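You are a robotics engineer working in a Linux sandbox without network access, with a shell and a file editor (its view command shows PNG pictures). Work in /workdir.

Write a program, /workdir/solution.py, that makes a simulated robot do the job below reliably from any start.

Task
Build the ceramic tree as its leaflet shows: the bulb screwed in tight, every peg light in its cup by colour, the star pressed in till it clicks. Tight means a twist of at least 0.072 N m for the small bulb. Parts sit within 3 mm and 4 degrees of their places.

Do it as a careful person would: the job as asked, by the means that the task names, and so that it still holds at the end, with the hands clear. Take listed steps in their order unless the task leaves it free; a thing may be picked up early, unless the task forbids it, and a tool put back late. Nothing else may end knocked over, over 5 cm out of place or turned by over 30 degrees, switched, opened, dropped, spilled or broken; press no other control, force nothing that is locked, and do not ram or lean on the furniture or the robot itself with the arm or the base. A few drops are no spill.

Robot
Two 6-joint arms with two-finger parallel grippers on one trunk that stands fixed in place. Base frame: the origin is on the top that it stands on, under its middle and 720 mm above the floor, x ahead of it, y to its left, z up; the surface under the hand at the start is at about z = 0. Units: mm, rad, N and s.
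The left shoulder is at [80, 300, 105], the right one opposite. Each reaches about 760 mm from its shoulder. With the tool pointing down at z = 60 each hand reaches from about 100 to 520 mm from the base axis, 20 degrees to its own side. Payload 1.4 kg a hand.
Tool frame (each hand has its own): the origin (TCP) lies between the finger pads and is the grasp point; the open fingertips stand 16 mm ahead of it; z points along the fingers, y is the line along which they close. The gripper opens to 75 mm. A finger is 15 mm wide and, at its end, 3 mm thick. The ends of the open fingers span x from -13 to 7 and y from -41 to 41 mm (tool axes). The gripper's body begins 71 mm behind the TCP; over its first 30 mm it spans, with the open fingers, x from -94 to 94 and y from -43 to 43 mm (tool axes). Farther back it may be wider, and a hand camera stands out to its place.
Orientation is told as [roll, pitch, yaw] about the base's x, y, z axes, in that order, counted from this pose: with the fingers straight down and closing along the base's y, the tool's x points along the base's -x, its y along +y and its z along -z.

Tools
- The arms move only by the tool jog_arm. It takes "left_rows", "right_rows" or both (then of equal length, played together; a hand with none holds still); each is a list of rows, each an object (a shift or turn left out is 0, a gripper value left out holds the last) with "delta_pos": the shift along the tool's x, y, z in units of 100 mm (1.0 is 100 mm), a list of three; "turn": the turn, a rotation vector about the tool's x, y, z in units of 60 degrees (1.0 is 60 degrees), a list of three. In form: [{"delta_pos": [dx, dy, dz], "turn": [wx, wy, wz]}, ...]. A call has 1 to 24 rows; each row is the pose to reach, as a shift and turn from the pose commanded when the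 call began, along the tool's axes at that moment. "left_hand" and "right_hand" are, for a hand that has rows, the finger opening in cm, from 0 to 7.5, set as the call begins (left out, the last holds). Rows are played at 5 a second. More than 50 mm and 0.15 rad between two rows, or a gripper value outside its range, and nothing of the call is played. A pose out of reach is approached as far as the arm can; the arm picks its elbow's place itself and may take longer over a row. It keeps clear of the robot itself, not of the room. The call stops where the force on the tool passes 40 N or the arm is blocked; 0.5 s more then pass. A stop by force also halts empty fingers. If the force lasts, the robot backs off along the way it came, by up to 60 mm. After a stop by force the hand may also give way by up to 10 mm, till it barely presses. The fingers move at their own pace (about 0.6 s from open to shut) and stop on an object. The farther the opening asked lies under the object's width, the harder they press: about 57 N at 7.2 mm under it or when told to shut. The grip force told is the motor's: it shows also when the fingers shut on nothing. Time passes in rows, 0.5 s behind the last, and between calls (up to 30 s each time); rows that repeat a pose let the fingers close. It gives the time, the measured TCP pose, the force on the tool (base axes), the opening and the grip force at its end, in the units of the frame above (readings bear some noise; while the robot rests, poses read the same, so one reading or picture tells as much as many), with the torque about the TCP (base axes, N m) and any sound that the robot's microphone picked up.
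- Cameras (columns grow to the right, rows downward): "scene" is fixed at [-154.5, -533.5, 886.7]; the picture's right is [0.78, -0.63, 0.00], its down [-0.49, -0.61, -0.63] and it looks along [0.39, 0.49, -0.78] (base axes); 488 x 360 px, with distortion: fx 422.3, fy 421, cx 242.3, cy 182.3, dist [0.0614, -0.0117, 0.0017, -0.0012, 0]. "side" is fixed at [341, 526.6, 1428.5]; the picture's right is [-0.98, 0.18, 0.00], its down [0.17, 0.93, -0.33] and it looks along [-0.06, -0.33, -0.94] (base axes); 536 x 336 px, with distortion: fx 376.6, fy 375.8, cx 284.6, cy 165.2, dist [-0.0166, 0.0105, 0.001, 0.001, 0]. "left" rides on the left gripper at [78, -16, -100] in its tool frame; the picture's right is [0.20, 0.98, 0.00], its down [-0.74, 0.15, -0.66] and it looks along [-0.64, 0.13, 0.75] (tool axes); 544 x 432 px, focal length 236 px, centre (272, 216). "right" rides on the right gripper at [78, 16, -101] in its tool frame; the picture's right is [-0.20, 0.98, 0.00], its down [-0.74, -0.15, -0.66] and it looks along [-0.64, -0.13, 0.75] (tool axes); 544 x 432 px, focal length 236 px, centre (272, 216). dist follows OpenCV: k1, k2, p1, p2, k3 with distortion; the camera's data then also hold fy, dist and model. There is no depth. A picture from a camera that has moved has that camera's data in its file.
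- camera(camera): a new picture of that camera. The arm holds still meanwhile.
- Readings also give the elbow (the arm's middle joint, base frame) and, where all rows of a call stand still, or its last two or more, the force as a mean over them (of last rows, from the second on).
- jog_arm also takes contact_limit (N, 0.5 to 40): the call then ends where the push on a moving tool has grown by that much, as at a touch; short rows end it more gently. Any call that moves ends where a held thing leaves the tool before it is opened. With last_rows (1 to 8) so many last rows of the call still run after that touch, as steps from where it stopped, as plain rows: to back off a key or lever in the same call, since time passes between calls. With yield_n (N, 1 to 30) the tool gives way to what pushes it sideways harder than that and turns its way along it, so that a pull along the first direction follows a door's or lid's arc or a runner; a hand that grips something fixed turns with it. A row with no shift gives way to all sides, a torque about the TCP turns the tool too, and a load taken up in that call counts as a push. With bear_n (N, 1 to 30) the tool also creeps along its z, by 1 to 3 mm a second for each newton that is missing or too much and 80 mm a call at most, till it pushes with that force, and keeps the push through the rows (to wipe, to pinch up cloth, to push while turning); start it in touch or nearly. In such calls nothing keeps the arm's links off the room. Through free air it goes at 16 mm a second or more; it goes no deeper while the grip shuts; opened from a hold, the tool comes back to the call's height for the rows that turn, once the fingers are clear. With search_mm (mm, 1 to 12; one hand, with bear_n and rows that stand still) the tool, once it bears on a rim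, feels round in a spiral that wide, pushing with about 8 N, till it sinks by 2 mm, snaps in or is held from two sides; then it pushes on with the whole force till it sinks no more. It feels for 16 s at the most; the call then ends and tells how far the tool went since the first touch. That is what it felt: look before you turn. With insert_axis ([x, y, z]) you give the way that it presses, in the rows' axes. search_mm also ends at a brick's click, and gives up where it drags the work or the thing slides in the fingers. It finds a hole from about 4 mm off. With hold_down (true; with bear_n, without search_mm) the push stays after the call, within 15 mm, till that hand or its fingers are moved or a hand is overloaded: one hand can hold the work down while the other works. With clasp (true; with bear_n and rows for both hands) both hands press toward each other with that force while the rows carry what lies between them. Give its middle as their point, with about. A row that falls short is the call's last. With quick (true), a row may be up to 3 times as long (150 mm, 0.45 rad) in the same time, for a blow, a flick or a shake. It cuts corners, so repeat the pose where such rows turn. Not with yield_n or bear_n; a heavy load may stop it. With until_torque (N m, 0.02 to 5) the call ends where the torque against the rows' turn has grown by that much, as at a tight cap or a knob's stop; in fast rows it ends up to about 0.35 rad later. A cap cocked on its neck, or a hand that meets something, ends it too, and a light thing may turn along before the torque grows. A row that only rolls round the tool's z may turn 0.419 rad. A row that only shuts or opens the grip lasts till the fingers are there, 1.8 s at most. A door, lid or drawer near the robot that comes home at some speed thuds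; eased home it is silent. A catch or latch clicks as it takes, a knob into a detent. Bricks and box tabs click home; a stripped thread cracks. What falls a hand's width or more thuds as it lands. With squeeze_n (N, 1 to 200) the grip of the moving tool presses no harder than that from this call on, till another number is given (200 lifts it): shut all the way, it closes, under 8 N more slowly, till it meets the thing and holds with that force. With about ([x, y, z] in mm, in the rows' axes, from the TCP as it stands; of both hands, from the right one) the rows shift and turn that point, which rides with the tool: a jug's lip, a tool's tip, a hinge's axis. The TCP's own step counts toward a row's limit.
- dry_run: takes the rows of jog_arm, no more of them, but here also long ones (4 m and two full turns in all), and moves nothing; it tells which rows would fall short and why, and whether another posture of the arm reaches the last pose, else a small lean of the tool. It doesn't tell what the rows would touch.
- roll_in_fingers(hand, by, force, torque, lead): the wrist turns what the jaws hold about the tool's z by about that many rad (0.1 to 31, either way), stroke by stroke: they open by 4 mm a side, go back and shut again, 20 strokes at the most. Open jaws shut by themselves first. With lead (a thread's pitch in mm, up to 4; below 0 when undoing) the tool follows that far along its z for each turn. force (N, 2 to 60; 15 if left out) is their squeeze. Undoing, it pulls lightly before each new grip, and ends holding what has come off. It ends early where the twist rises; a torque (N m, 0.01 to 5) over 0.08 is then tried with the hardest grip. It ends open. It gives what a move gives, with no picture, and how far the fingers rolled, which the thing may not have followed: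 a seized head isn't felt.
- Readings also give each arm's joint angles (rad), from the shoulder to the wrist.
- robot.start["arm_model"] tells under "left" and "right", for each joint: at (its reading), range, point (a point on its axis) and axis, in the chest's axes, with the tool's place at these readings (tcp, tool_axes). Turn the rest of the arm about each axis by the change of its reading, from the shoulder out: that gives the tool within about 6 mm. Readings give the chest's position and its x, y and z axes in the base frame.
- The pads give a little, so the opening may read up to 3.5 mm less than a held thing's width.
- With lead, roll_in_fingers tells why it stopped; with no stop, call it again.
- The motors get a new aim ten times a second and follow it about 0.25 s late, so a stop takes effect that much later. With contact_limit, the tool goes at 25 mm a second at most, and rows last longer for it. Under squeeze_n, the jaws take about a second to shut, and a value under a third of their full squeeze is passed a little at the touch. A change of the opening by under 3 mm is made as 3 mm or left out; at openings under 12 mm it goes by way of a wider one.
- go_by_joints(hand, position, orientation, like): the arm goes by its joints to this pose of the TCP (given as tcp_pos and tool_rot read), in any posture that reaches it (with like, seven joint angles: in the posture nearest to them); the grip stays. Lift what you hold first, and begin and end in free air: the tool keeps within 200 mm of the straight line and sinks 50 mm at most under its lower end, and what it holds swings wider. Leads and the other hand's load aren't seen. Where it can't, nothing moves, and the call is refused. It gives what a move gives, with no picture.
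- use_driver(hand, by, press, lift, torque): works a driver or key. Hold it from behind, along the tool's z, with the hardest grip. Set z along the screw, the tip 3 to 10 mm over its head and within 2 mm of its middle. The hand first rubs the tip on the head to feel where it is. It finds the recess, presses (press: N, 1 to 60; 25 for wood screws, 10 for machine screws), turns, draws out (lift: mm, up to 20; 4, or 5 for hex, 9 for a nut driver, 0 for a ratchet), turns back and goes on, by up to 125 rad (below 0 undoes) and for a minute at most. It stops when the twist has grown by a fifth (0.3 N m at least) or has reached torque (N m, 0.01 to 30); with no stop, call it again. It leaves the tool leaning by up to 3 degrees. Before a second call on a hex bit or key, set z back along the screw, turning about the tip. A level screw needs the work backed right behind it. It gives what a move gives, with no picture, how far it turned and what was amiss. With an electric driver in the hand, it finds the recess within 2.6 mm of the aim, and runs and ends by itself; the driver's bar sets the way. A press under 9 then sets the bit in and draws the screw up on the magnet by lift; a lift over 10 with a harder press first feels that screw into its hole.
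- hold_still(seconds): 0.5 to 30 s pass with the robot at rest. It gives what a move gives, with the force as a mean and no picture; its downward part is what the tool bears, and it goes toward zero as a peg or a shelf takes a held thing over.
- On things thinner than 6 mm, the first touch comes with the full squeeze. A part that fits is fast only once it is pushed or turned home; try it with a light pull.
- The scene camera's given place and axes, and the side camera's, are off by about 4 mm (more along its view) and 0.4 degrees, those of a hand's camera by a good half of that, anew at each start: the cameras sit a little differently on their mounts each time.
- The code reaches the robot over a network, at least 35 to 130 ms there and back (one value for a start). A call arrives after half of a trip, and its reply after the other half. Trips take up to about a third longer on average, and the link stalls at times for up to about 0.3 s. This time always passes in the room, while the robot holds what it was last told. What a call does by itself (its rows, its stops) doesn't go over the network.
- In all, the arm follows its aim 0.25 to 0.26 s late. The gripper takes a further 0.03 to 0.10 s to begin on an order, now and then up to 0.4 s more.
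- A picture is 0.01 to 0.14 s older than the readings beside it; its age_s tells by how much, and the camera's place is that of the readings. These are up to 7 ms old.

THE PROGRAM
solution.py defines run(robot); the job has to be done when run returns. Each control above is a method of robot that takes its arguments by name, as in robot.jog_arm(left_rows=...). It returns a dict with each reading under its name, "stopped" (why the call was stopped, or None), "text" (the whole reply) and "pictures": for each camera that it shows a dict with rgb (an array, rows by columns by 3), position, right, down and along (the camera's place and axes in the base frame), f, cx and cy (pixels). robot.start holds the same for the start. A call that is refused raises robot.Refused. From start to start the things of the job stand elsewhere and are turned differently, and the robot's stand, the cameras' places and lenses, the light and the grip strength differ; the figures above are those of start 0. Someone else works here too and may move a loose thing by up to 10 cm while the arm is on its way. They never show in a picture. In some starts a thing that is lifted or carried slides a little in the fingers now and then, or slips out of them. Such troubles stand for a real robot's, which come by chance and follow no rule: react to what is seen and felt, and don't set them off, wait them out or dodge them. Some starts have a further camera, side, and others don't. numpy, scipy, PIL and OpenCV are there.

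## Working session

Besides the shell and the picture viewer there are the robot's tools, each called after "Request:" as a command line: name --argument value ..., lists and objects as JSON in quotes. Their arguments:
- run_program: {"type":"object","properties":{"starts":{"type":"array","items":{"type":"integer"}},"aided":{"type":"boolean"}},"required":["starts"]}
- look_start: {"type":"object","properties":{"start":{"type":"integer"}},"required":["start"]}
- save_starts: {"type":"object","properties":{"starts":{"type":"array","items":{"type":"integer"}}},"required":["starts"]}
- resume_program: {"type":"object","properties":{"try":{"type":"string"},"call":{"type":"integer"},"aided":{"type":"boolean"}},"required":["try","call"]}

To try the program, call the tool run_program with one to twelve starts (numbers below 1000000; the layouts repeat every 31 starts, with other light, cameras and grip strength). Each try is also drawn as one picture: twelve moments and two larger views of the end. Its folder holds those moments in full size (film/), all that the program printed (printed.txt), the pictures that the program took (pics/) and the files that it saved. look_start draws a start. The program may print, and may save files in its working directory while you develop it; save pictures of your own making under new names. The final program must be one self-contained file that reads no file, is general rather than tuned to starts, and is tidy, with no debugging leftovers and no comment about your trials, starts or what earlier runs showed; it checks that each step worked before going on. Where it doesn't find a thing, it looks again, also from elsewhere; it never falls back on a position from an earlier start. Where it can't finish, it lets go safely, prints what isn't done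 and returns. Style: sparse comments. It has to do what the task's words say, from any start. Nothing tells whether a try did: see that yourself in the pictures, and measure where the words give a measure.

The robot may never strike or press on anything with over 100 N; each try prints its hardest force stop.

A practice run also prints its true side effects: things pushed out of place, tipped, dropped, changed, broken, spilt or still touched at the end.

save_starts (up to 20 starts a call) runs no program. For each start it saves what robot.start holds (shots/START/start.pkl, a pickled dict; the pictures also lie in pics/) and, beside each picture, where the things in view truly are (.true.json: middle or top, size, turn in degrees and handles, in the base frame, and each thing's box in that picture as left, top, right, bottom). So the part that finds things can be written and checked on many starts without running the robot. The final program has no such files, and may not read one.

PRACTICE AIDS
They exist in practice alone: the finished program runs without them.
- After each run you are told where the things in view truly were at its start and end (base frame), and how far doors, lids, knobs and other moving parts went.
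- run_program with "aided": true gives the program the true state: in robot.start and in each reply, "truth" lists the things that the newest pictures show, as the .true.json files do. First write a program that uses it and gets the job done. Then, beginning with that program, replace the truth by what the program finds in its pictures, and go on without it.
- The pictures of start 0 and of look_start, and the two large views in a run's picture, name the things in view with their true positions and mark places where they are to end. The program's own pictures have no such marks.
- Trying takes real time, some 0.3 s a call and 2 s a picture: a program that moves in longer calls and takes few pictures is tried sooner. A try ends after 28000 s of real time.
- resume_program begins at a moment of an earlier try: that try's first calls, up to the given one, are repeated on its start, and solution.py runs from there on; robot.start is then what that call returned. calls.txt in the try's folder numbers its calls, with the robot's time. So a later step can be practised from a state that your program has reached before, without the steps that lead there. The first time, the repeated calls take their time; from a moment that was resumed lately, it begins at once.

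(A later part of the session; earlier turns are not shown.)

```bash
cd /workdir && cat src/40_calib.py src/45_find.py src/50_arm.py
```

```text
# ---------------------------------------------------------------- calibration

STIFFNESS = np.array([80.0, 80, 80, 10, 10, 10])  # N m / rad
# An arm's errors: twist of its base, joint offsets, give per N m, play, twist of its camera.
ARM_USUAL = np.r_[np.zeros(12), 0.001, 0.0005, 0.0004, 0.0057, 0.0096, 0.005, -0.001, np.zeros(11)]
ARM_DOUBT = np.r_[12, 12, 4, [0.02] * 3, [0.04] * 6, [0.0004] * 3, [0.002] * 3,
                  0.001, [0.0005] * 5, [2] * 3, [0.004] * 3]
BOARD_DOUBT = np.array([40, 40, 0.01, 1e-5, 1e-5, 0.1])
VIEW_DOUBT = np.array([0.3, 0.3, 0.3, 0.001, 0.001, 0.001])


class Linkage:
    """Where an arm's tool and camera truly are at given joint readings."""

    def __init__(self, base, mount):
        self.base, self.mount = base, mount
        self.errors = ARM_USUAL

    def footing(self):
        return self.base + self.errors[:3], rot(self.errors[3:6])

    def causes(self, q, strain=0.0, play=0.0):
        return np.stack(np.broadcast_arrays(1.0, weight_torque(self.base, q) - STIFFNESS * strain, play), -2)

    def bent(self, q, *load):
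        return q + (self.causes(q, *load) * self.errors[6:24].reshape(3, 6)).sum(-2)

    def tool(self, q, *load):
        return compose(self.footing(), forward(0, self.bent(q, *load)))

    def joints(self, pose):
        """The readings at which the tool truly has this pose."""
        bent = inverse(0, compose(invert(self.footing()), pose))
        q = bent
        for _ in range(2):
            q = q + bent - self.bent(q)
        return q

    def camera_mount(self):
        return nudged(self.mount, self.errors[24:])

    def eye(self, state):
        return compose(self.tool(*state), self.camera_mount())

    def eye_slopes(self, state):
        (p, R), eye = self.tool(*state), self.eye(state)[0]
        J = carry(eye - p) @ np.kron(np.eye(2), self.footing()[1]) @ jacobian(0, self.bent(*state))
        return np.hstack([carry(eye - self.footing()[0]), *(J * c for c in self.causes(*state)),
                          np.kron(np.eye(2), R)])


class Calibration:
    """Learns both arms' errors and the boards' places from the boards' edges."""

    def __init__(self, arms, boards):
        self.arms, self.boards = arms, boards
        self.guesses = [board.pose for board in boards]
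        self.information = np.diag(np.r_[np.tile(ARM_DOUBT, 2), np.tile(BOARD_DOUBT, 2)] ** -2.0)
        self.values = np.r_[ARM_USUAL, ARM_USUAL, np.zeros(12)]
        n = len(ARM_DOUBT)
        self.slots = {arms[0]: slice(0, n), arms[1]: slice(n, 2 * n),
                      boards[0]: slice(2 * n, 2 * n + 6), boards[1]: slice(2 * n + 6, 2 * n + 12)}

    def adopt(self, x, views):
        n = len(self.values)
        self.values = x[:n].copy()
        for arm in self.arms:
            arm.errors = self.values[self.slots[arm]]
        for board, guess in zip(self.boards, self.guesses):
            board.pose = nudged(guess, x[self.slots[board]])
        for view, own in zip(views, x[n:].reshape(-1, 6)):
            view.eye = nudged(view.arm.eye(view.state), own)

    def learn(self, views, reaches):
        """Returns the share of the edges found that agree with the result."""
        n = len(self.values)
        first = np.r_[self.values, np.zeros(6 * len(views))]
        prior = np.diag(np.r_[np.zeros(n), np.tile(VIEW_DOUBT, len(views)) ** -2.0])
        prior[:n, :n] = self.information
        x = first.copy()
        for reach in reaches:
            found = [(k, view, board, view.match(board.shape.edges(view, board.pose), board.pose, reach))
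                     for k, view in enumerate(views) for board in self.boards]
            found = [item for item in found if len(item[3]) >= 8]
            for tolerance in tolerances(reach):
                H, g = prior.copy(), prior @ (x - first)
                slopes = [view.arm.eye_slopes(view.state) for view in views]
                for k, view, board, pairs in found:
                    lever = -carry(board.pose[0] - view.eye[0])
                    B = np.zeros((6, len(x)))
                    B[:, self.slots[board]] = np.eye(6)
                    B[:, self.slots[view.arm]] = lever @ slopes[k]
                    B[:, n + 6 * k:n + 6 * k + 6] = lever
                    Hk, gk = view.equations(pairs, board.pose, tolerance)
                    H += B.T @ Hk @ B
                    g += B.T @ gk
                x -= np.linalg.solve(H, g)
                self.adopt(x, views)
        self.information = H[:n, :n] - H[:n, n:] @ np.linalg.solve(H[n:, n:], H[n:, :n])
        misses = [view.misses(pairs, board.pose)[0] for _, view, board, pairs in found]
        return np.mean(abs(np.concatenate(misses + [[9]])) < 0.7)

    def fix_boards(self):
        self.information[-12:, -12:] += 1e4 * np.diag(np.tile([1, 1, 1, 1e4, 1e4, 1e4], 2))


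# ---------------------------------------------------------------- finding parts

def likeness(shape, pose, view):
    """How well a part's silhouette overlaps its colour in a picture, and the share of it in view."""
    middle = pose[0] + shape.middle * pose[1][:, 2]
    distance = norm(middle - view.eye[0])
    if distance > 520 + 3 * shape.radius or (abs(view.project(middle) - view.centre) > view.centre + 60).any():
        return 0.0, 0.0
    hulls = [view.project(pose[0] + piece @ pose[1].T) for piece in shape.body]
    corners, pad = np.vstack(hulls), int((0.4 * shape.radius + 2.5) * view.f / distance) + 1
    if abs(corners).max() > 1200:
        return 0.0, 0.0
    low = np.floor(corners.min(0)) - pad
    size = (corners.max(0) + pad + 2 - low).astype(int)
    mask = np.zeros(size[::-1], 'u1')
    for hull in hulls:
        hull = hull - 0.6 * unit(hull - hull.mean(0))
        cv2.fillConvexPoly(mask, cv2.convexHull(((hull - low) * 16).astype('i4')), 1, shift=4)
    labels = cv2.warpAffine(view.labels, np.c_[np.eye(2), -low], size, flags=cv2.INTER_NEAREST)
    near = cv2.distanceTransform(1 - mask, cv2.DIST_L2, 3) <= pad
    colour = near & (labels & shape.colour > 0)
    seen = (mask > 0) & (labels > 0) & (colour | (labels & DIM == 0) | (labels & GREEN > 0))
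    return (seen & colour).sum() / max((seen | colour).sum(), 12), seen.sum() / max(mask.sum(), 1)


def lying(shape, middle, direction):
    R = pointing(heading(direction)) @ spin(2, np.pi / 2)
    return middle - shape.middle * R[:, 2], R


def doubt_about(shape, pose, shift, rise, tilt, turn):
    return carry(-shape.middle * pose[1][:, 2]) @ np.diag([shift, shift, rise, tilt, tilt, turn])


def blobs(shape, view):
    """The middles of patches in a part's colour and about its size."""
    mask = (view.labels & shape.colour > 0).astype('u1')
    mask = cv2.morphologyEx(mask, cv2.MORPH_OPEN, np.ones((5, 5) if shape.radius > 10 else (2, 2)))
    _, _, stats, middles = cv2.connectedComponentsWithStats(mask)
    for area, pixel in zip(stats[1:, 4], middles[1:]):
        point = view.ground(pixel, BOARD_TOP + shape.middle / 2)
        size = area * ((point - view.eye[0]) @ view.eye[1][:, 2] / view.f / shape.radius) ** 2
        if area > 14 and 0.6 < size < 14 and norm(point - view.eye[0]) < 560:
            yield pixel


def guesses(room, shape, view, pixel):
    """The ways in which a part could rest at a pixel, as (pose, seat)."""
    found = [(seat.pose(), seat) for seat in room.stores(shape)
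             if norm(view.ground(pixel, seat.pose()[0][2] + shape.middle) - seat.pose()[0] - shape.middle * UP) < 12 + shape.radius]
    for floor in (0, BOARD_TOP):
        for height in (shape.middle,) if isinstance(shape, Tier) else (shape.middle, shape.width / 2):
            middle = view.ground(pixel, floor + height)
            if room.floor(middle) != floor or not room.on_table(middle):
                continue
            if height == shape.middle:
                turns = rad(np.arange(0, 180, 30)) if shape is STAR else [0]
                found += [(standing(middle - height * UP, a), None) for a in turns]
            else:
                found += [(lying(shape, middle, a), None) for a in rad(np.arange(0, 360, 20))]
    return found


def climbed(score, pose, radius):
    best = score(pose)
    for step in radius * np.array([0.4, 0.4, 0.2, 0.2, 0.1, 0.05])[:6 if radius > 20 else 3]:
        for offset in step * heading(np.arange(6) * np.pi / 3):
            if (value := score(shifted(pose, offset))) > best:
                best, pose = value, shifted(pose, offset)
    return pose


def fit_tier(room, tier, rough, views):
    """Tries the turns of the scalloped rim, then finds which scallops bear the cups."""
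    def score(pose):
        return sum(agreement(tier, pose, view)[0] for view in views)

    def cups_seen(pose):
        labels = np.array([view.colours(pose[0] + tier.lips @ pose[1].T) for view in views])
        return np.sum(labels & GREEN == 0) - np.sum(labels == 0) - np.sum(labels & GREEN > 0)

    foot = rough[0] * [1, 1, 0] + max(room.floor(p) for p in circle(tier.rim / 2, 0, 8, rough[0])) * UP
    level = len({room.floor(p) for p in circle(tier.rim, 0, 12, foot)}) == 1
    doubt = np.diag([8, 8, 0.3, 0.004, 0.004, 0.15] if level else [8, 8, 2.5, 0.07, 0.07, 0.15])
    pose = max((fit(tier, standing(foot, a), views, doubt, (16, 9, 5, 3)) for a in rad([0, 10, 20])), key=score)
    pose = max(((pose[0], pose[1] @ spin(2, k * np.pi / 6)) for k in range(12 // tier.turns)), key=cups_seen)
    return fit(tier, pose, views, doubt, (3, 2))


def credit(room, shape, pose, views, skip=None):
    """How well a part shows at a pose, in the views that have it in sight; None if none has."""
    middle, values = pose[0] + shape.middle * pose[1][:, 2], []
    for view in views:
        value, share = likeness(shape, pose, view)
        if share > (0.35 if isinstance(shape, Tier) else 0.6) and room.in_sight(view.eye[0], middle, skip):
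            if isinstance(shape, Tier):
                hits, count = agreement(shape, pose, view, 1.5)
                value = min(value, hits / max(count, 30) + 0.1)
            values.append(value)
    return np.percentile(values, 60) if values else None


def find(room, shape, views):
    """Looks for the parts of one shape whose places aren't known."""
    known = [part for part in room.parts if part.shape is shape and not part.lost] + room.in_hand(shape)
    missing, candidates = PARTS.count(shape) - len(known), []
    spots = [(view, pixel) for view in views for pixel in blobs(shape, view)] if missing else []
    for view, pixel in sorted(spots, key=lambda s: norm(s[0].ground(s[1], 20) - s[0].eye[0])):
        taken = [part for part in room.parts if not part.lost] + [c[1] for c in candidates] + [room.stand]
        ray = np.array([view.ground(pixel, z) for z in np.arange(2, min(220, view.eye[0][2] - 20), 4)])
        options = guesses(room, shape, view, pixel)
        if not options or room.distances(ray, np.zeros(len(ray)), [t for t in taken if t.shape.colour & shape.colour]).min(initial=9) < 2:
            continue
        near = sorted((v for v in views if likeness(shape, options[0][0], v)[1] > 0.3 or v is view),
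                      key=lambda v: norm(v.eye[0] - options[0][0][0]))[:6]

        def score(pose):
            return sum(np.prod(likeness(shape, pose, v)) for v in near)

        options = sorted(options, key=lambda option: -score(option[0]))
        options = [o for o in options if o[1]] + [o for o in options if not o[1]][:4]
        results = []
        for pose, seat in options:
            if isinstance(shape, Tier):
                pose = fit_tier(room, shape, climbed(score, pose, shape.radius), near)
            elif not seat:
                doubt = doubt_about(shape, pose, 3, 0.4, 0.05, 0.02 if upright(pose) else 0.3)
                pose = fit(shape, climbed(score, pose, shape.radius), near, doubt, (4, 2, 2))
            results.append((score(pose) * (1.08 if seat else 1), Thing(shape, pose, seat)))
        part = max(results, key=lambda result: result[0])[1]
        middle = part.point(shape.middle)
        free = room.distances(middle[None], np.zeros(1), taken + room.fixed).min() > 2
        if free and (value := credit(room, shape, part.pose, near) or 0) > 0.5:
            candidates.append((value + 0.02 * score(part.pose), part))
    for _, part in sorted(candidates, key=lambda c: -c[0])[:missing]:
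        ghosts = [ghost for ghost in room.parts if ghost.shape is shape and ghost.lost]
        if ghosts:
            room.parts.remove(min(ghosts, key=lambda ghost: norm(ghost.pose[0] - part.pose[0])))
        room.parts.append(part)


# ---------------------------------------------------------------- motion

PAD = np.array([0, 0, 10.0])  # the spot between the pads that meets a part's waist
FRICTION = np.array([0.008, 0.007, 0.010, 0.011, 0.0118, 0.0105])  # how far an unloaded joint trails its aim
SCATTER = np.array([0.0011, 0.0026, 0.0022, 0.0011, 0.0011, 0.0011])  # of a joint's small steps


def spaced(base, corners, pace):
    """Joint rows along straight legs in joint space, about pace mm apart."""
    rows = []
    for a, b in zip(corners, corners[1:]):
        p, R = forward(base, np.linspace(a, b, 7))
        turn = norm(rotvec(np.swapaxes(R[:-1], 1, 2) @ R[1:]), axis=1)
        length = 6 * max(norm(np.diff(p, axis=0), axis=1).max(), 300 * turn.max())
        rows.extend(np.linspace(a, b, int(length / pace) + 2)[1:])
    return np.array(rows)


class Arm(Linkage):
    """Moves in joint space, leading each joint's aim by its friction."""

    def __init__(self, robot, side):
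        self.robot, self.side, self.sign = robot, side, 1 if side == 'left' else -1
        start = robot.start
        points, picture = start['arm_model'][side]['point'], start['pictures'][side]
        base = np.array(start['chest position']) + [points[0][0], points[0][1], points[1][2]]
        super().__init__(base, compose(invert(self.read(start)), self.camera_pose(picture)))
        self.grey = picture['rgb'][345:420, 190:370].mean((0, 1)).astype('f4')
        self.friction, self.droop, self.play = FRICTION.copy(), np.zeros(6), np.zeros(6)
        self.q = self.aim = inverse(base, self.read(start))
        self.held = None  # a part, with its pose in the tool's frame
        self.note(start)

    def read(self, reply):
        R = Rotation.from_euler('xyz', reply[f'{self.side}_tool_rot']).as_matrix()
        return np.array(reply[f'{self.side}_tcp_pos'], float), R @ DOWNWARD

    @staticmethod
    def camera_pose(picture):
        axes = np.array([picture['right'], picture['down'], picture['along']]).T
        return np.array(picture['position'], float), rot(rotvec(axes))

    def note(self, reply):
        q = inverse(self.base, self.read(reply))
        self.play = np.clip(self.play + (q - self.q) / 0.004, -1, 1)
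        self.q, self.width, self.reply = q, reply[f'{self.side}_width'], reply

    def strain(self):
        return self.aim - self.q

    def pose(self):
        return self.tool(self.q, self.strain(), self.play)

    def look(self):
        picture = self.robot.camera(camera=self.side)['pictures'][self.side]
        q = inverse(self.base, compose(self.camera_pose(picture), invert(self.mount)))
        return View(picture, self, (q, self.strain(), self.play))

    def lead(self, q, force=0.0):
        """How far the aim lies ahead of a resting arm that bears its load and presses down with force."""
        load = self.held.shape.weight if self.held else 0
        rise = (carry(forward(0, q)[1] @ PAD) @ jacobian(0, q))[2]
        return self.droop + rise * (load - force) / 1000 / STIFFNESS

    def lag(self, q):
        return self.friction + 0.1 * abs(weight_torque(self.base, q)) / STIFFNESS

    def relax(self):
        """Aims at where the arm is, which also makes the aim known again."""
        self.aim = self.q + self.lead(self.q)
        p, R = forward(self.base, self.aim)
        turn = Rotation.from_matrix(R @ DOWNWARD).as_euler('xyz')
        self.note(self.robot.go_by_joints(hand=self.side, position=p.tolist(), orientation=turn.tolist()))

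    def rows(self, aims):
        p, R = compose(invert(forward(self.base, self.aim)), forward(self.base, aims))
        return {f'{self.side}_rows': [{'delta_pos': a.tolist(), 'turn': w.tolist()}
                                      for a, w in zip(p / 100, rotvec(R) / rad(60))]}

    def jog(self, aims, **options):
        aims = spaced(self.base, [self.aim, *np.clip(aims, LOWEST + 0.01, HIGHEST - 0.01)], 43)
        for part in np.array_split(aims, (len(aims) + 20) // 21):
            self.note(self.robot.jog_arm(**self.rows(part), **options))
            self.aim = part[-1]
            if self.reply['stopped'] or 'out of reach' in self.reply['text']:
                why = self.reply['stopped'] or 'out of reach'
                self.relax()
                raise Trouble(f'the {self.side} arm stopped: {why}')

    def glide(self, corners, pace=35, learn=True, force=0.0):
        path = spaced(self.base, [self.q, *corners], pace)
        steps = np.diff([self.q, *path], axis=0)
        ways = np.clip(steps / 0.0007, -1, 1)
        rests = path + [self.lead(q, force) for q in path]
        aims = rests + self.lag(path) * ways
        self.jog([*aims, aims[-1], aims[-1], aims[-1], rests[-1]])
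        short = np.clip(path[-1] - self.q, -0.008, 0.008) * (abs(steps[-4:].sum(0)) > 0.02) * (learn and not self.held)
        self.droop = self.droop + 0.1 * short
        self.friction = np.clip(self.friction + 0.1 * short * ways[-1], 0.5 * FRICTION, 2 * FRICTION)

    def slide(self, goal, pace=8):
        """Takes the tool straight to a pose."""
        way = gap(goal, self.pose())
        shares = np.linspace(1, 0, int(norm(way[:3]) / 15) + 2)[1:]
        path = np.array([self.joints(nudged(goal, -share * way)) for share in shares])
        if leeway(path).min() < 0.01 or abs(np.diff([self.q, *path], axis=0)).max() > 0.5:
            raise Trouble(f'the {self.side} arm cannot reach there')
        self.glide(path, pace, False)

    def miss(self, goal, point):
        """The twist, about a point in the tool's frame, that is left to the goal."""
        return gap(*(compose(pose, (point, np.eye(3))) for pose in (goal, self.pose())))

    def settle(self, goal, point, tolerance, tries=7):
        """Brings a point that rides with the tool to its goal, by the joints that do so most surely."""
        weights = np.array([1, 1, 0.45, 25, 25, 25])
        for _ in range(tries):
            miss = weights * self.miss(goal, point)
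            if norm(miss[:2]) < tolerance and norm(miss[2:]) < 2 * tolerance:
                return
            J = weights[:, None] * (carry(self.pose()[1] @ point) @ jacobian(self.base, self.q))
            options = []
            for used in np.array(list(itertools.product((0, 1), repeat=6)))[1:]:
                change = np.linalg.solve((J * used).T @ (J * used) + 100 * np.eye(6), (J * used).T @ miss)
                options.append((np.sum((miss - J @ change) ** 2) + np.sum((J * used * SCATTER) ** 2), change))
            change = min(options, key=lambda option: option[0])[1]
            if abs(change).max() > 0.015:
                self.glide([self.q + change], 3, False)
            else:
                self.pulse(change)

    def pulse(self, change):
        """Moves joints by a few mrad: a brief push past their friction, then rest."""
        rest = self.q + self.lead(self.q)
        push = np.sign(change) * (abs(change) > 0.0005) * (1.2 * self.lag(self.q) + abs(change) * 2.5)
        self.jog([rest + push, rest + change])

    def bear(self, force):
        self.jog([self.q + self.lead(self.q, force)] * 4)

    def grip(self, opening, squeeze=200, rows=4):
        self.jog([self.q + self.lead(self.q)] * rows, **{f'{self.side}_hand': opening / 10}, squeeze_n=squeeze)

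    def spheres(self):
        hand = hand_spheres(self.width, self.sign)
        if not self.held:
            return hand
        (p, R), own = self.held.pose, self.held.shape.spheres
        return np.vstack([np.c_[p + own[:, :3] @ R.T, own[:, 3]], hand])
```

```bash
cd /workdir && cat src/55_plan.py; cat xd.py xk.py tail.py mk.sh ed.py
```

```text
# ---------------------------------------------------------------- planning

GRIPS = spin(2, rad(np.arange(0, 360, 10))[:, None]) @ spin(1, rad(np.arange(-90, 91, 7.5))) @ DOWNWARD
VERTICAL = 12  # the tilt, among GRIPS, that runs along the part's axis
SPARE = 12.0  # how much wider than a part the fingers open
HOVER = 30.0


def upright(pose):
    return pose[1][2, 2] > 0.7


def reachable(q):
    """How freely the joints can move there, with the wrist kept off the base's axis."""
    wrist = chain(0, np.nan_to_num(q))[0][4]
    out = wrist[..., 0] * np.cos(q[..., 0]) + wrist[..., 1] * np.sin(q[..., 0])
    return np.where((out > 105) & (q[..., 1] > -0.8), leeway(q), -1)


def grip_poses(room, shape, pose):
    """The tool's poses for all grips on a part at rest, and how far each had to be raised."""
    R = pose[1] @ GRIPS
    waist = pose[0] + shape.waist * pose[1][:, 2]
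    lowest = pose[0][2] + shape.shoulder if upright(pose) else room.floor(waist) + 1.5
    tips = np.array(list(itertools.product((-6, 6), (-shape.width / 2 - 9, shape.width / 2 + 9), (16,)))) - PAD
    rise = np.maximum(lowest - waist[2] - (R[..., 2, :] @ tips.T).min(-1), 0)
    return (waist - R @ PAD + rise[..., None] * UP, R), rise


def pose_costs(room, arm, tools, opening, lift):
    """How awkward each tool pose is, with the way straight up from it; inf where it won't do."""
    costs = np.full(tools[0].shape[:-1], np.inf)
    q = np.stack([arm.joints(shifted(tools, h * UP)) for h in (0, lift / 3, lift)])
    free = reachable(q).min(0)
    ok = (free > 0.05) & (abs(q[2] - q[0]).max(-1) < 0.7)
    if ok.any():
        gaps = room.clearances(arm, q[:, ok], hand_spheres(opening, arm.sign)).min(0)
        crowded = np.where(gaps > 0.8, (np.maximum(14 - gaps, 0) / 9) ** 2, np.inf).sum(-1)
        costs[ok] = crowded + (np.maximum(0.25 - free[ok], 0) / 0.1) ** 2 + norm(q[0][ok][:, 4:], axis=1) ** 2 / 4
    return costs


def grip_costs(room, arm, shape, pose, lift):
    tools, rise = grip_poses(room, shape, pose)
    costs = pose_costs(room, arm, tools, shape.width + SPARE, lift)
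    slant = np.arccos(np.clip(-tools[1][..., 2, 2], -1, 1))
    costs += slant ** 2 + (tools[1][..., 2, 1] / 0.2) ** 2 + np.where(rise < 5.5, rise / 4, np.inf)
    if shape is STAR:
        costs[abs(GRIPS[..., 1, 1]) < 0.99] = np.inf
    return costs


def folded(costs, shape):
    """Each arm's least cost among grips that the part's symmetry makes alike."""
    return costs.reshape(2, shape.turns, -1).min(1)


def lift_from(seat):
    return max(HOVER, seat.depth + 14) if seat else HOVER


def open_spots(room, shape):
    """Free places in the open to lay a part down for a new grip."""
    spots = []
    for x, y in itertools.product(range(200, 451, 50), range(-440, 441, 40)):
        floors = {room.floor(p) for p in circle(shape.radius + 25, 0, 8, (x, y, 0))}
        foot = np.array([x, y, min(floors)], float)
        space = room.distances(foot[None] + 15 * UP, np.full(1, shape.radius + 35.0), room.parts + room.furniture).min()
        if len(floors) == 1 and space > 0:
            spots.append((norm(foot[:2] - [330, 0]) - 4 * space, foot))
    feet = []
    for _, foot in sorted(spots, key=lambda spot: spot[0]):
        if len(feet) < 3 and all(norm(foot - other) > 140 for other in feet):
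            feet.append(foot)
    if isinstance(shape, Tier):
        return [Seat(None, standing(foot, a)) for foot in feet for a in rad([0, 30])]
    return [Seat(None, lying(shape, foot + shape.width / 2 * UP, a)) for foot in feet for a in rad(np.arange(0, 360, 60))]


def next_move(room, parts, seats, noise):
    """The part, arm, grip and seat of the easiest move; the seat may be a stop on the way."""
    shape = parts[0].shape

    def tables(pose, seat):
        costs = np.array([grip_costs(room, arm, shape, pose, lift_from(seat)) for arm in room.arms])
        return costs + noise * np.random.random((2, 1, costs.shape[2]))

    def moves(origins, targets):
        a, b = (np.array([folded(costs, shape) for costs in group]) for group in (origins, targets))
        return a[:, None] + b

    picks = [tables(part.pose, part.seat) for part in parts]
    places = [tables(seat.pose(), seat) for seat in seats]
    direct = moves(picks, places).min((2, 3))
    k, goal = min(zip(*linear_sum_assignment(np.minimum(direct, 40))), key=lambda pair: direct[pair])
    if direct[k, goal] > 12:
        count, seats = len(seats), seats + room.stores(shape) + open_spots(room, shape)
        places += [tables(seat.pose(), seat) for seat in seats[count:]]
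        onward = dijkstra(moves(places, places).min((2, 3)) + 6, indices=goal if len(parts) > 1 else range(count), min_only=True)
        goal = np.argmin(moves([picks[k]], places)[0].min((1, 2)) + onward + 1e3 * np.isinf(onward))
    totals = picks[k].reshape(2, shape.turns, -1) + folded(places[goal], shape)[:, None]
    if not np.isfinite(totals.min()):
        raise Trouble(f'no grip brings the {shape.name} to its place')
    side, *grip = np.unravel_index(totals.argmin(), picks[k].shape)
    return parts[k], room.arms[side], tuple(grip), seats[goal]


def placing(room, arm, seat):
    """The turn about its axis with which the held part is set down most easily, and its cost."""
    shape = arm.held.shape
    turns = standing([0, 0, 0], np.arange(shape.turns) * 2 * np.pi / shape.turns)
    tools = compose(compose(seat.pose(), turns), invert(arm.held.pose))
    costs = pose_costs(room, arm, tools, shape.width + SPARE, lift_from(seat))
    if not upright(seat.pose()):
        costs += (tools[1][:, 2, 1] / 0.2) ** 2
    return (turns[0], turns[1][costs.argmin()]), costs.min()


def raised_postures(arm, q):
    p, R = arm.tool(q)
    straight = arm.joints((p + np.array([[30], [60], [110]]) * UP, R))
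    leaned = q + np.array([[0.15], [0.3], [0.55]]) * [0, -1, 0, 0, 0, 0]
    levelled = leaned + np.array([[0.1], [0.2], [0.3]]) * [0, 0, -1, 1, 0, 0]
    return np.vstack([straight, leaned, levelled])


def route(room, arm, goal, margin=16.0):
    """The corners of a way in joint space that keeps clear of the room."""
    ends, hand = np.array([arm.q, goal]), arm.spheres()
    spots, end_gaps = arm.tool(ends)[0], room.clearances(arm, ends, hand)
    end_free = min(0.03, reachable(ends).min())

    def clear(a, b):
        q = np.vstack([a, spaced(arm.base, [a, b], 10)])
        away = norm(arm.tool(q)[0][:, None] - spots, axis=2)
        need = np.minimum((end_gaps - 2 + 0.15 * away[..., None]).min(1), margin)
        return reachable(q).min() >= end_free - 0.01 and (room.clearances(arm, q, hand) >= need).all()

    random = np.random.default_rng(0)
    for count in (0, 40, 150):
        nodes = [ends] + [raised_postures(arm, q) for q in (*ends, ends.mean(0))] + [[mirrored(RAISED, arm)]]
        about = ends[0] + random.random((count, 1)) * (ends[1] - ends[0]) - [0, 0.3, 0, 0, 0, 0]
        nodes = np.vstack(nodes + [about + random.normal(0, 0.35, (count, 6))])
        usable = reachable(nodes) > 0.03
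        usable[usable] = room.clearances(arm, nodes[usable], hand).min(-1) > 3
        usable[:2] = True
        nodes = nodes[usable]
        lengths = norm((nodes[:, None] - nodes) * [3, 4, 3, 2, 2, 1], axis=2) + 0.7
        checked = {}
        for _ in range(150):
            before = dijkstra(lengths, indices=1, return_predecessors=True)[1]
            if before[0] < 0:
                break
            way = [0]
            while way[-1] != 1:
                way.append(before[way[-1]])
            for a, b in zip(way, way[1:]):
                if (a, b) not in checked:
                    checked[a, b] = clear(nodes[a], nodes[b])
                if not checked[a, b]:
                    lengths[a, b] = lengths[b, a] = np.inf
                    break
            else:
                return nodes[way[1:]]
    if margin > 8:
        return route(room, arm, goal, 8.0)
    raise Trouble(f'no clear way for the {arm.side} arm')


def _n(j): return j.robot.count()
def _desc(p):
    c=p.point(p.shape.height/2);a=p.pose[1][:,2];t=np.degrees(angle(a))
    return f"{p.shape.name[:3]}{p.shape.name.split()[-1][:1]}({c[0]:.0f},{c[1]:.0f},{c[2]:.0f}"+(' S' if p.seat else f" T{t:.0f}")+')'
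def _tw(t): return '['+' '.join(f'{x:.1f}' for x in t[:3])+'|'+' '.join(f'{x:.1f}' for x in np.degrees(t[3:]))+']'
def _wrap(cls,name,before=None,after=None):
    f=getattr(cls,name)
    def g(s,*a,**k):
        c=before(s,*a,**k) if before else None
        r=f(s,*a,**k)
        if after: after(s,c,r,*a,**k)
        return r
    setattr(cls,name,g)
_wrap(Job,'survey',after=lambda s,c,r:print('survey',_n(s),len(s.room.parts),' '.join(_desc(p) for p in s.room.parts)))
_wrap(Job,'take',before=lambda s,arm,part,grip:print(f'#{_n(s)} TAKE',arm.side,_desc(part),'az',grip[0]*10,'tilt',grip[1]*7.5-90),
      after=lambda s,c,r,arm,*a:print('   width',arm.width))
_wrap(Job,'measure_held',before=lambda s,arm,v:arm.held.pose,
      after=lambda s,c,r,arm,v:print(f'   #{_n(s)} held',_tw(carry(PAD-c[0])@gap(arm.held.pose,c)),agreement(arm.held.shape,arm.held.pose,v.from_tool(),.7)))
_wrap(Job,'locate',before=lambda s,host,v:host.pose,after=lambda s,c,r,host,v:print('   host',_tw(gap(r,c)),agreement(host.shape,r,v,.7),round(np.degrees(yaw_of(r[1])),1)))
_wrap(Job,'put',before=lambda s,arm,seat:print(f'#{_n(s)} PUT',arm.side,seat.pose()[0].round(),'built' if seat in s.built else 'relay'))
_wrap(Job,'lower',before=lambda s,arm,seat,tool:print(f'   #{_n(s)} above',_tw(arm.miss(tool(seat.depth+3),arm.held.pose[0]))),
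      after=lambda s,c,r,arm,seat,tool:print(f'   #{_n(s)} down',_tw(arm.miss(tool(0),arm.held.pose[0])),arm.reply[arm.side+'_wrist_force']))
_wrap(Job,'check',after=lambda s,c,r,arm,part,seat:print(f'   #{_n(s)} check',_tw(s.off),s.value) if seat.host else 0)
_wrap(Job,'recover',before=lambda s,t:print(f'#{_n(s)} TROUBLE',t,*((_tw(s.off),s.value) if 'sit right' in str(t) else ())))
_wrap(Job,'straighten',before=lambda s,t:print(f'#{_n(s)} STRAIGHT',_tw(gap(t.seat.pose(),t.pose))))
_wrap(Arm,'bear',after=lambda s,c,r,f:print('   bear',f,s.pose()[0].round(1),s.reply[s.side+'_wrist_force']))
_wrap(Job,'search',before=lambda s,shape:print(f'#{_n(s)} SEARCH',shape.name))
def _note(s,c,r,reply):
    for k in reply:
        if 'sound' in k or 'hear' in k: print('   SOUND',k,reply[k])
_wrap(Arm,'note',after=_note)
def _state(j):
    def th(t): return t and (t.shape.name,t.pose,'built' if t.seat in j.built else 'store' if t.seat else None,t.lost)
    A=[dict({k:copy.deepcopy(v) for k,v in a.__dict__.items() if k not in('robot','reply','held')},held=th(a.held)) for a in j.arms]
    c=j.calibration
    return copy.deepcopy(dict(arms=A,values=c.values,information=c.information,guesses=c.guesses,parts=[th(p) for p in j.room.parts],busy=j.busy and j.busy.side))
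def _restore(robot,S):
    def th(t):
        if not t: return None
        p=Thing([s for s in PARTS if s.name==t[0]][0],t[1]);p.kind=t[2];p.lost=t[3];return p
    init=Arm.__init__;todo=list(S['arms'])
    def make(a,robot,side): a.__dict__.update(todo.pop(0));a.robot=robot;a.held=th(a.held);a.reply=robot.start
    Arm.__init__=make;j=Job(robot);Arm.__init__=init
    B=[Thing(WORK_BOARD,S['guesses'][0]),Thing(PARTS_BOARD,S['guesses'][1])];c=j.calibration=Calibration(j.arms,B);c.information=S['information'];c.adopt(S['values'],[])
    j.room=Room(j.arms,B);j.room.parts=[th(t) for t in S['parts']];j.busy=next((a for a in j.arms if a.side==S['busy']),None)
    for p in j.room.parts:
        if p.kind=='store': p.seat=min(j.room.racks+list(j.room.holders.values()),key=lambda s:norm(s.pose()[0]-p.pose[0]))
    fill=Room.filling
    def filling(room,seat):
        for p in room.parts:
            if getattr(p,'kind',0)=='built' and p.seat is None and norm(p.pose[0]-seat.pose()[0])<9 and seat in j.built and p.shape is j.wanted: p.seat=seat;p.kind=None
        return fill(room,seat)
    Room.filling=filling;j.survey=lambda:None
    inst=j.install
    def install(shape,seats): j.wanted=shape;inst(shape,seats)
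    j.install=install
    return j
CK={}
for _m in('take','put','tighten'): _wrap(Job,_m,before=lambda s,*a:CK.__setitem__(_n(s),_state(s)))
import pickle, time, traceback, copy
np.set_printoptions(precision=2, suppress=True, linewidth=200)
class Rec:
    offset = 0
    def count(s): return len(s.log) + s.offset
    def __init__(s, r): s.r = r; s.start = r.start; s.Refused = r.Refused; s.log = []
    def __getattr__(s, n):
        def f(**k):
            try: o = getattr(s.r, n)(**k)
            except s.Refused as e: s.log.append((n, k, str(e))); raise
            c = dict(o)
            if c.get('pictures'): c['pictures'] = {h: dict(p, rgb=cv2.imencode('.png', p['rgb'])[1]) for h, p in c['pictures'].items()}
            s.log.append((n, k, c)); return o
        return f
_run = run
def run(robot):
    if type(robot).__name__ == 'Replay': return _run(robot)
    r = Rec(robot)
    try: _run(r)
    except Exception: traceback.print_exc(file=__import__('sys').stdout)
    finally:
        print('calls', len(r.log), 'pics', sum(l[0] == 'camera' for l in r.log), 'cpu', round(time.process_time()))
        pickle.dump(globals().get('CK'), open('ckpt.pkl', 'wb'))
        pickle.dump(dict(start=r.start, log=r.log), open('rec.pkl', 'wb'))
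#!/bin/sh
cd /workdir; cat src/*.py "$@" > solution.py; python3 -m py_compile solution.py && wc -l solution.py
def sub(f,*pairs):
    f='/workdir/'+f;s=open(f).read()
    for a,b in pairs:
        assert a in s,(f,a)
        s=s.replace(a,b)
    open(f,'w').write(s)
def between(f,a,b,new):
    f='/workdir/'+f;s=open(f).read();i=s.index(a);j=s.index(b,i) if b else len(s);open(f,'w').write(s[:i]+new+s[j:])
```

```bash
cd /workdir && cat src/70_job.py
```

```text
# ---------------------------------------------------------------- the job

# Postures of the left arm, high over its half of the table; the right arm mirrors them.
OUTLOOKS = np.array([
    [-0.5, 0.3, 1.2, 1.4, -0.2, -1.2], [-0.1, 0.4, 1.5, 1.4, 0.8, -1.0], [0.6, -0.3, 1.8, 1.3, -0.1, -1.1],
    [1.0, 0.0, 2.0, 1.2, 0.7, -1.5], [0.3, -0.2, 2.2, 1.4, 0.9, -1.1], [-0.4, -0.3, 2.2, 0.4, 0.5, -1.6],
    [-0.5, -0.4, 2.0, 1.3, 0.5, -0.8], [0.8, -0.3, 2.0, 1.4, 0.0, 1.2], [0.1, -0.2, 1.8, 1.4, 0.3, 1.6],
    [-0.1, -0.1, 2.0, 1.2, -0.7, 1.6], [-0.5, 0.1, 1.9, 1.0, -1.0, 1.4]])
RAISED = np.array([0.0, 0.2, 1.3, 1.3, 0.0, 0.0])
PARKED = np.array([0.4, -0.4, 1.8, 1.3, 0.0, 0.0])


def mirrored(q, arm):
    return q * [arm.sign, 1, 1, 1, arm.sign, arm.sign]


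def plan_points(step):
    return np.stack(np.meshgrid(np.arange(0, 640, step), np.arange(-680, 680, step), indexing='ij'), -1)


def rough_board(shape, views, sign):
    """The best overlap of a board's outline with the wood on one side of the table."""
    grid = plan_points(5.0)
    points = np.dstack([grid, np.full(grid.shape[:2], BOARD_TOP)])
    votes = np.zeros(grid.shape[:2], 'f4')
    for view in views:
        labels = view.colours(points)
        votes += (labels & WOOD > 0) * 1.0 - (labels & TABLE > 0)
    fit = cv2.boxFilter(np.sign(votes), -1, tuple((shape.half[1::-1] / 2.5).astype(int)), borderType=cv2.BORDER_CONSTANT)
    best = np.where(sign * grid[..., 1] > 100, fit, -1).argmax()
    return Thing(shape, standing([*grid.reshape(-1, 2)[best], 0]))


class Job:
    def __init__(self, robot):
        self.robot, self.arms = robot, [Arm(robot, 'left'), Arm(robot, 'right')]
        self.room = self.calibration = self.busy = None
        self.built = []  # the seats on the tree

    # -------- looking

    def survey(self):
        views = []
        for arm in self.arms:
            arm.relax()
            arm.glide([mirrored(RAISED, arm)])
            for q in OUTLOOKS:
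                arm.glide([mirrored(q, arm)])
                views.append(arm.look())
            arm.glide([mirrored(PARKED, arm)])
        boards = [rough_board(WORK_BOARD, views, 1), rough_board(PARTS_BOARD, views, -1)]
        self.calibration = Calibration(self.arms, boards)
        if self.calibration.learn(views, (50, 30, 14, 6, 3, 2)) < 0.75:
            raise Trouble('the boards were not found')
        self.calibration.fix_boards()
        self.room = Room(self.arms, boards)
        self.find_missing(views)

    def find_missing(self, views):
        for shape in sorted(dict.fromkeys(PARTS), key=lambda shape: -shape.reach):
            find(self.room, shape, views)

    def look(self, arm):
        """A new picture; it refines the calibration and shows which loose parts have moved."""
        view = arm.look()
        self.calibration.learn([view], (3, 2))
        view.eye = arm.eye(view.state)
        if arm.held:
            self.measure_held(arm, view)
            return view
        for part in self.room.parts:
            if part.seat not in self.built:
                value = credit(self.room, part.shape, part.pose, [view], part)
                if value is not None:
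                    part.lost = value < 0.3
        self.find_missing([view])
        return view

    def measure_held(self, arm, view):
        """Refines how the part lies in the fingers; it may have slid or swung between the pads."""
        view, shape, was = view.from_tool(), arm.held.shape, arm.held.pose
        if arm.width < shape.width - 6:
            raise Trouble(f'the {shape.name} is not in the fingers')

        def refined(pose, shift, swing, reaches):
            return fit(shape, pose, [view], carry(pose[0] - PAD) @ np.diag([shift, 0.6, shift, 0.015, swing, 0.015]), reaches)

        def merit(pose):
            hits, count = agreement(shape, pose, view, 0.7)
            return likeness(shape, pose, view)[0] + hits / max(count, 60)

        slid = [(PAD + [x, 0, z] + spin(1, a) @ (was[0] - PAD), spin(1, a) @ was[1])
                for x in range(-6, 7, 3) for z in range(-6, 10, 3) for a in rad([-50, -25, 0, 25, 50])]
        slid = [was] + sorted(slid, key=lambda pose: -likeness(shape, pose, view)[0])[:4]
        moved = max((refined(pose, 2.5, 0.2, (9, 5, 3, 2)) for pose in slid),
                    key=lambda pose: merit(pose) - 0.01 * norm(gap(pose, was) * [1, 1, 1, 12, 12, 12]))
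        kept = refined(was, 0.8, 0.03, (5, 3, 2))
        arm.held.pose = moved if merit(moved) > merit(kept) + 0.2 else kept

    def locate(self, host, view):
        """Where a picture shows a seat's host to be. What stands on a tier moves with it."""
        tier = host in self.room.parts
        pose = fit(host.shape, host.pose, [view], np.diag([1, 1, 0.7, 0.004, 0.004, 0.03 if tier else 0.003]), (5, 3, 2))
        if agreement(host.shape, pose, view)[0] < 25:
            return host.pose
        if tier:
            host.pose = pose
            for part in self.room.parts:
                if part.seat and part.seat.host is host:
                    part.pose = part.seat.pose()
        return pose

    def loose(self, shape):
        return [part for part in self.room.parts if part.shape is shape and not part.lost and part.seat not in self.built]

    def search(self, shape):
        """Looks over the table from one outlook after another till a loose part of this shape shows."""
        views = []
        for arm in sorted(self.arms, key=lambda arm: arm is not self.busy):
            for q in mirrored(OUTLOOKS, arm):
                if self.room.clearances(arm, q, arm.spheres()).min() > 15:
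                    self.travel(arm, q)
                    views.append(self.look(arm))
                    if self.loose(shape):
                        return
        self.find_missing(views)
        if not self.loose(shape):
            raise Trouble(f'no {shape.name} is to be seen')

    # -------- moving

    def travel(self, arm, goal):
        if self.busy not in (None, arm):
            self.park()
        self.busy = arm
        for corner in route(self.room, arm, goal):
            arm.glide([corner], 25 if arm.held else 35)

    def park(self):
        if self.busy:
            self.travel(self.busy, mirrored(PARKED, self.busy))
            self.busy = None

    def reach(self, arm, part, grip):
        """Brings the open fingers round a part."""
        shape = part.shape

        def tool():
            return tuple(poses[grip] for poses in grip_poses(self.room, shape, part.pose)[0])

        planned = tool()
        arm.grip(shape.width + SPARE)
        self.travel(arm, arm.joints(shifted(planned, HOVER * UP)))
        view = self.look(arm)
        if not part.lost:
            part.pose = fit(shape, part.pose, [view], doubt_about(shape, part.pose, 1.0, 0.5, 0.02, 0.05), (7, 4, 2))
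        if part.lost or norm(tool()[0] - planned[0]) > 5:
            raise Trouble(f'the {shape.name} has moved')
        arm.slide(shifted(tool(), 12 * UP))
        arm.settle(shifted(tool(), 12 * UP), PAD, 1.5)
        arm.settle(tool(), PAD, 0.55)
        if norm(arm.miss(tool(), PAD)[:3]) > 3:
            raise Trouble(f'the fingers did not get round the {shape.name}')

    def grasp(self, arm, part):
        shape, hold = part.shape, compose(invert(arm.pose()), part.pose)
        arm.grip(0, shape.squeeze, 8)
        if not shape.width - 5 < arm.width < shape.width + 4:
            part.lost = True
            raise Trouble(f'the fingers missed the {shape.name}')
        self.room.parts.remove(part)
        off_middle = (hold[0] + shape.waist * hold[1][:, 2])[1]
        arm.held, part.pose, part.seat = part, shifted(hold, -off_middle * EY), None

    def release(self, arm):
        part, arm.held = arm.held, None
        part.pose = compose(arm.pose(), part.pose)
        self.room.parts.append(part)
        arm.grip(part.shape.width + SPARE, part.shape.squeeze, 6)
        arm.slide(shifted(arm.pose(), HOVER * UP))
        return part

    def take(self, arm, part, grip):
        lift = lift_from(part.seat)
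        self.reach(arm, part, grip)
        self.grasp(arm, part)
        arm.slide(shifted(arm.pose(), lift * UP), 6)
        self.look(arm)

    def put(self, arm, seat):
        """Sets the held part into a seat or, if it is held too awkwardly for that, aside."""
        shape = arm.held.shape
        if np.isinf(placing(self.room, arm, seat)[1]):
            seats = self.room.stores(shape) + open_spots(self.room, shape)
            seat = min(seats, key=lambda seat: placing(self.room, arm, seat)[1], default=seat)
        turn, cost = placing(self.room, arm, seat)
        if np.isinf(cost):
            raise Trouble(f'the {shape.name} cannot be set down as it is held')
        place, above = seat.pose(), seat.depth + 3

        def tool(height):
            return shifted(compose(compose(place, turn), invert(arm.held.pose)), height * UP)

        self.travel(arm, arm.joints(tool(lift_from(seat))))
        for _ in range(4):
            view = self.look(arm)
            if seat.host and not isinstance(shape, Tier):
                place = compose(self.locate(seat.host, view), seat.place)
            miss = arm.miss(tool(above), arm.held.pose[0])
            if norm(miss[3:]) > 0.12 and self.room.clearances(arm, arm.joints(tool(above)), arm.spheres()[-120:]).min() < 1:
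                raise Trouble(f'the {shape.name} has turned in the fingers')
            if norm(miss[:3]) > 3:
                arm.slide(tool(above + 1), 5)
            arm.settle(tool(above), arm.held.pose[0], 0.35 if norm(miss[:3]) <= 3 else 0.9)
            if norm(miss[:3]) <= 3:
                break
        self.lower(arm, seat, tool)
        self.check(arm, self.release(arm), seat)

    def lower(self, arm, seat, tool):
        """Down in short stages, each trued up; a part that stalls on the rim is lifted off again."""
        shape, foot = arm.held.shape, arm.held.pose[0]
        if isinstance(shape, Tier) or not seat.host:
            arm.slide(tool(3), 5)
            arm.settle(tool(3), foot, 0.4)
            arm.settle(tool(-0.5), foot, 0.5, 2)
            return
        for height in (seat.depth - 1, seat.depth - 4.5):
            arm.settle(tool(height), foot, 0.35, 5)
        if arm.miss(tool(seat.depth), foot)[2] < 1.5:
            arm.slide(tool(seat.depth + 14))
            raise Trouble(f'the {shape.name} did not go in')
        arm.settle(tool(0.5), foot, 0.5, 3)
        if shape is STAR and seat in self.built:
            self.press(arm)

    def press(self, arm):
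        for force in range(6, 35, 4):
            arm.bear(force)
            if 'click' in arm.reply['text']:
                break
        arm.bear(0)

    def check(self, arm, part, seat):
        """Sees whether a part that was let go sits in its seat; if not, it counts as loose."""
        shape = part.shape
        part.seat = seat if seat.host else None
        view = self.look(arm)
        if not seat.host:
            return
        tier = isinstance(shape, Tier)
        place = seat.pose() if tier else compose(self.locate(seat.host, view), seat.place)
        doubt = np.diag([1.5, 1.5, 1.5, 0.02, 0.02, 0.06] if tier else [0.4, 0.4, 3, 0.04, 0.04, 0.05])
        pose = fit(shape, place, [view], doubt, (9, 5, 3, 2))
        self.off = off = gap(pose, place)
        self.value = value = credit(self.room, shape, pose, [view], part)
        part.pose = pose if tier else seat.pose()
        if value is not None and value < 0.4 or norm(off[:3]) > 3 or norm(off[3:5]) > rad(3 if tier else 6):
            part.pose, part.seat, part.lost = pose, None, value is not None and value < 0.4
            raise Trouble(f'the {shape.name} does not sit right')

    # -------- building

    def install(self, shape, seats):
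        """Fills the seats with parts of one shape, trying again where a step goes wrong."""
        self.built += [seat for seat in seats if seat not in self.built]
        failures, seat = 0, None
        for _ in range(7 + 4 * len(seats)):
            empty = [seat for seat in seats if not self.room.filling(seat)]
            if not empty:
                return
            try:
                if not (self.busy and self.busy.held):
                    if not self.loose(shape):
                        self.search(shape)
                    part, arm, grip, seat = next_move(self.room, self.loose(shape), empty, min(failures, 3))
                    self.take(arm, part, grip)
                self.put(self.busy, seat)
                failures = 0
            except Trouble as trouble:
                failures += 1
                self.recover(trouble)
        raise Trouble(f'the {shape.name} is not in its place')

    def recover(self, trouble):
        """Gets the hand free after a step that went wrong."""
        arm = self.busy
        if not arm:
            return
        if arm.held and arm.width < arm.held.shape.width - 6:
            arm.held = None
        if not arm.held and arm.reply[f'{arm.side}_finger_force'] > 2:
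            arm.grip(min(max(arm.width, 12) + SPARE, 75))
        goal = shifted(arm.pose(), 25 * UP)
        if self.room.clearances(arm, arm.q, arm.spheres()).min() < 8 and leeway(arm.joints(goal)) > 0.02:
            arm.slide(goal)

    def straighten(self, tier):
        """Turns a seated tier to the leaflet's bearing."""
        for _ in range(4):
            seat, turn = tier.seat, gap(tier.seat.pose(), tier.pose)[5]
            if abs(turn) < rad(1.7):
                return
            costs = np.array([grip_costs(self.room, arm, tier.shape, tier.pose, HOVER) for arm in self.arms])
            side, *grip = np.unravel_index(costs.argmin(), costs.shape)
            arm = self.arms[side]
            self.reach(arm, tier, tuple(grip))
            self.grasp(arm, tier)
            self.look(arm)
            goal = compose(seat.pose(), invert(tier.pose))
            arm.slide(shifted(goal, 2 * UP), 2)
            arm.settle(shifted(goal, 2 * UP), tier.pose[0], 0.35)
            arm.settle(goal, tier.pose[0], 0.5, 2)
            self.check(arm, self.release(arm), seat)

    def tighten(self, bulb):
        """Screws the bulb down in strokes, till the fingers slip on it with more than the twist that is asked."""
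        costs = np.array([grip_costs(self.room, arm, BULB, bulb.pose, HOVER)[:, VERTICAL] for arm in self.arms])
        for steps in (18, 12, 6):
            sums = sum(np.roll(costs, k, 1) for k in range(steps + 1))
            if np.isfinite(sums.min()):
                break
        else:
            raise Trouble('there is no room to turn the bulb')
        side, first = np.unravel_index(sums.argmin(), sums.shape)
        arm, stand, squeeze = self.arms[side], self.room.stand, 6
        self.reach(arm, bulb, (first, VERTICAL))
        turns = stand.pose[1] @ GRIPS[first - np.arange(steps + 1), VERTICAL]
        for _ in range(300 // steps):
            tools = bulb.point(BULB.waist) - turns @ PAD, turns
            path = arm.joints(tools)
            arm.settle((tools[0][0], turns[0]), PAD, 0.6)
            arm.grip(0, squeeze, 8)
            twists = []
            for half in np.array_split(path[1:], 2):
                arm.glide(half, 40, False, 2)
                twists.append(STIFFNESS[5] * (half[-1] - arm.q)[5])
            arm.grip(BULB.width + SPARE)
            arm.glide(path[::-1], 42, False)
            view = self.look(arm)
            stand.pose = self.locate(stand, view)
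            guess = compose(stand.pose, standing([0, 0, bulb.pose[0][2] - stand.pose[0][2]]))
            bulb.pose = fit(BULB, guess, [view], np.diag([0.2, 0.2, 2, 0.005, 0.005, 0.005]), (5, 3, 2))
            self.screwed(bulb.pose[0][2] - stand.pose[0][2], twists, squeeze, credit(self.room, BULB, bulb.pose, [view], bulb))
            if bulb.pose[0][2] - stand.pose[0][2] < BULB_HOME + 2.5 and max(twists) > 0.07:
                if squeeze > 6 and min(twists) > 0.14:
                    arm.slide(shifted(arm.pose(), HOVER * UP))
                    return
                squeeze = min(squeeze + 6, 16)
        raise Trouble('the bulb is not tight')

    def screwed(self, *a):
        print('   screw', _n(self), a)

    def build(self):
        self.survey()
        stand = self.room.stand
        socket = Seat(stand, standing([0, 0, BULB_LOOSE]), 5)
        self.install(BULB, [socket])
        self.tighten(self.room.filling(socket))
        for shape, height, turn, depth, pegs in LEAFLET:
            seat = Seat(stand, standing([0, 0, height], rad(turn)), depth)
            self.install(shape, [seat])
            tier = self.room.filling(seat)
            self.straighten(tier)
            cups = [Seat(tier, standing(cup - PEG_STEM * UP), PEG_STEM) for cup in shape.cups]
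            for peg in dict.fromkeys(pegs):
                self.install(peg, [cup for cup, wanted in zip(cups, pegs) if wanted is peg])
            self.straighten(tier)
        self.install(STAR, [Seat(tier, standing([0, 0, SMALL.height - STAR_STEM]), STAR_STEM)])


def run(robot):
    job = Job(robot)
    try:
        job.build()
    except Trouble as trouble:
        print(f'Not done: {trouble}.')
    job.park()
```

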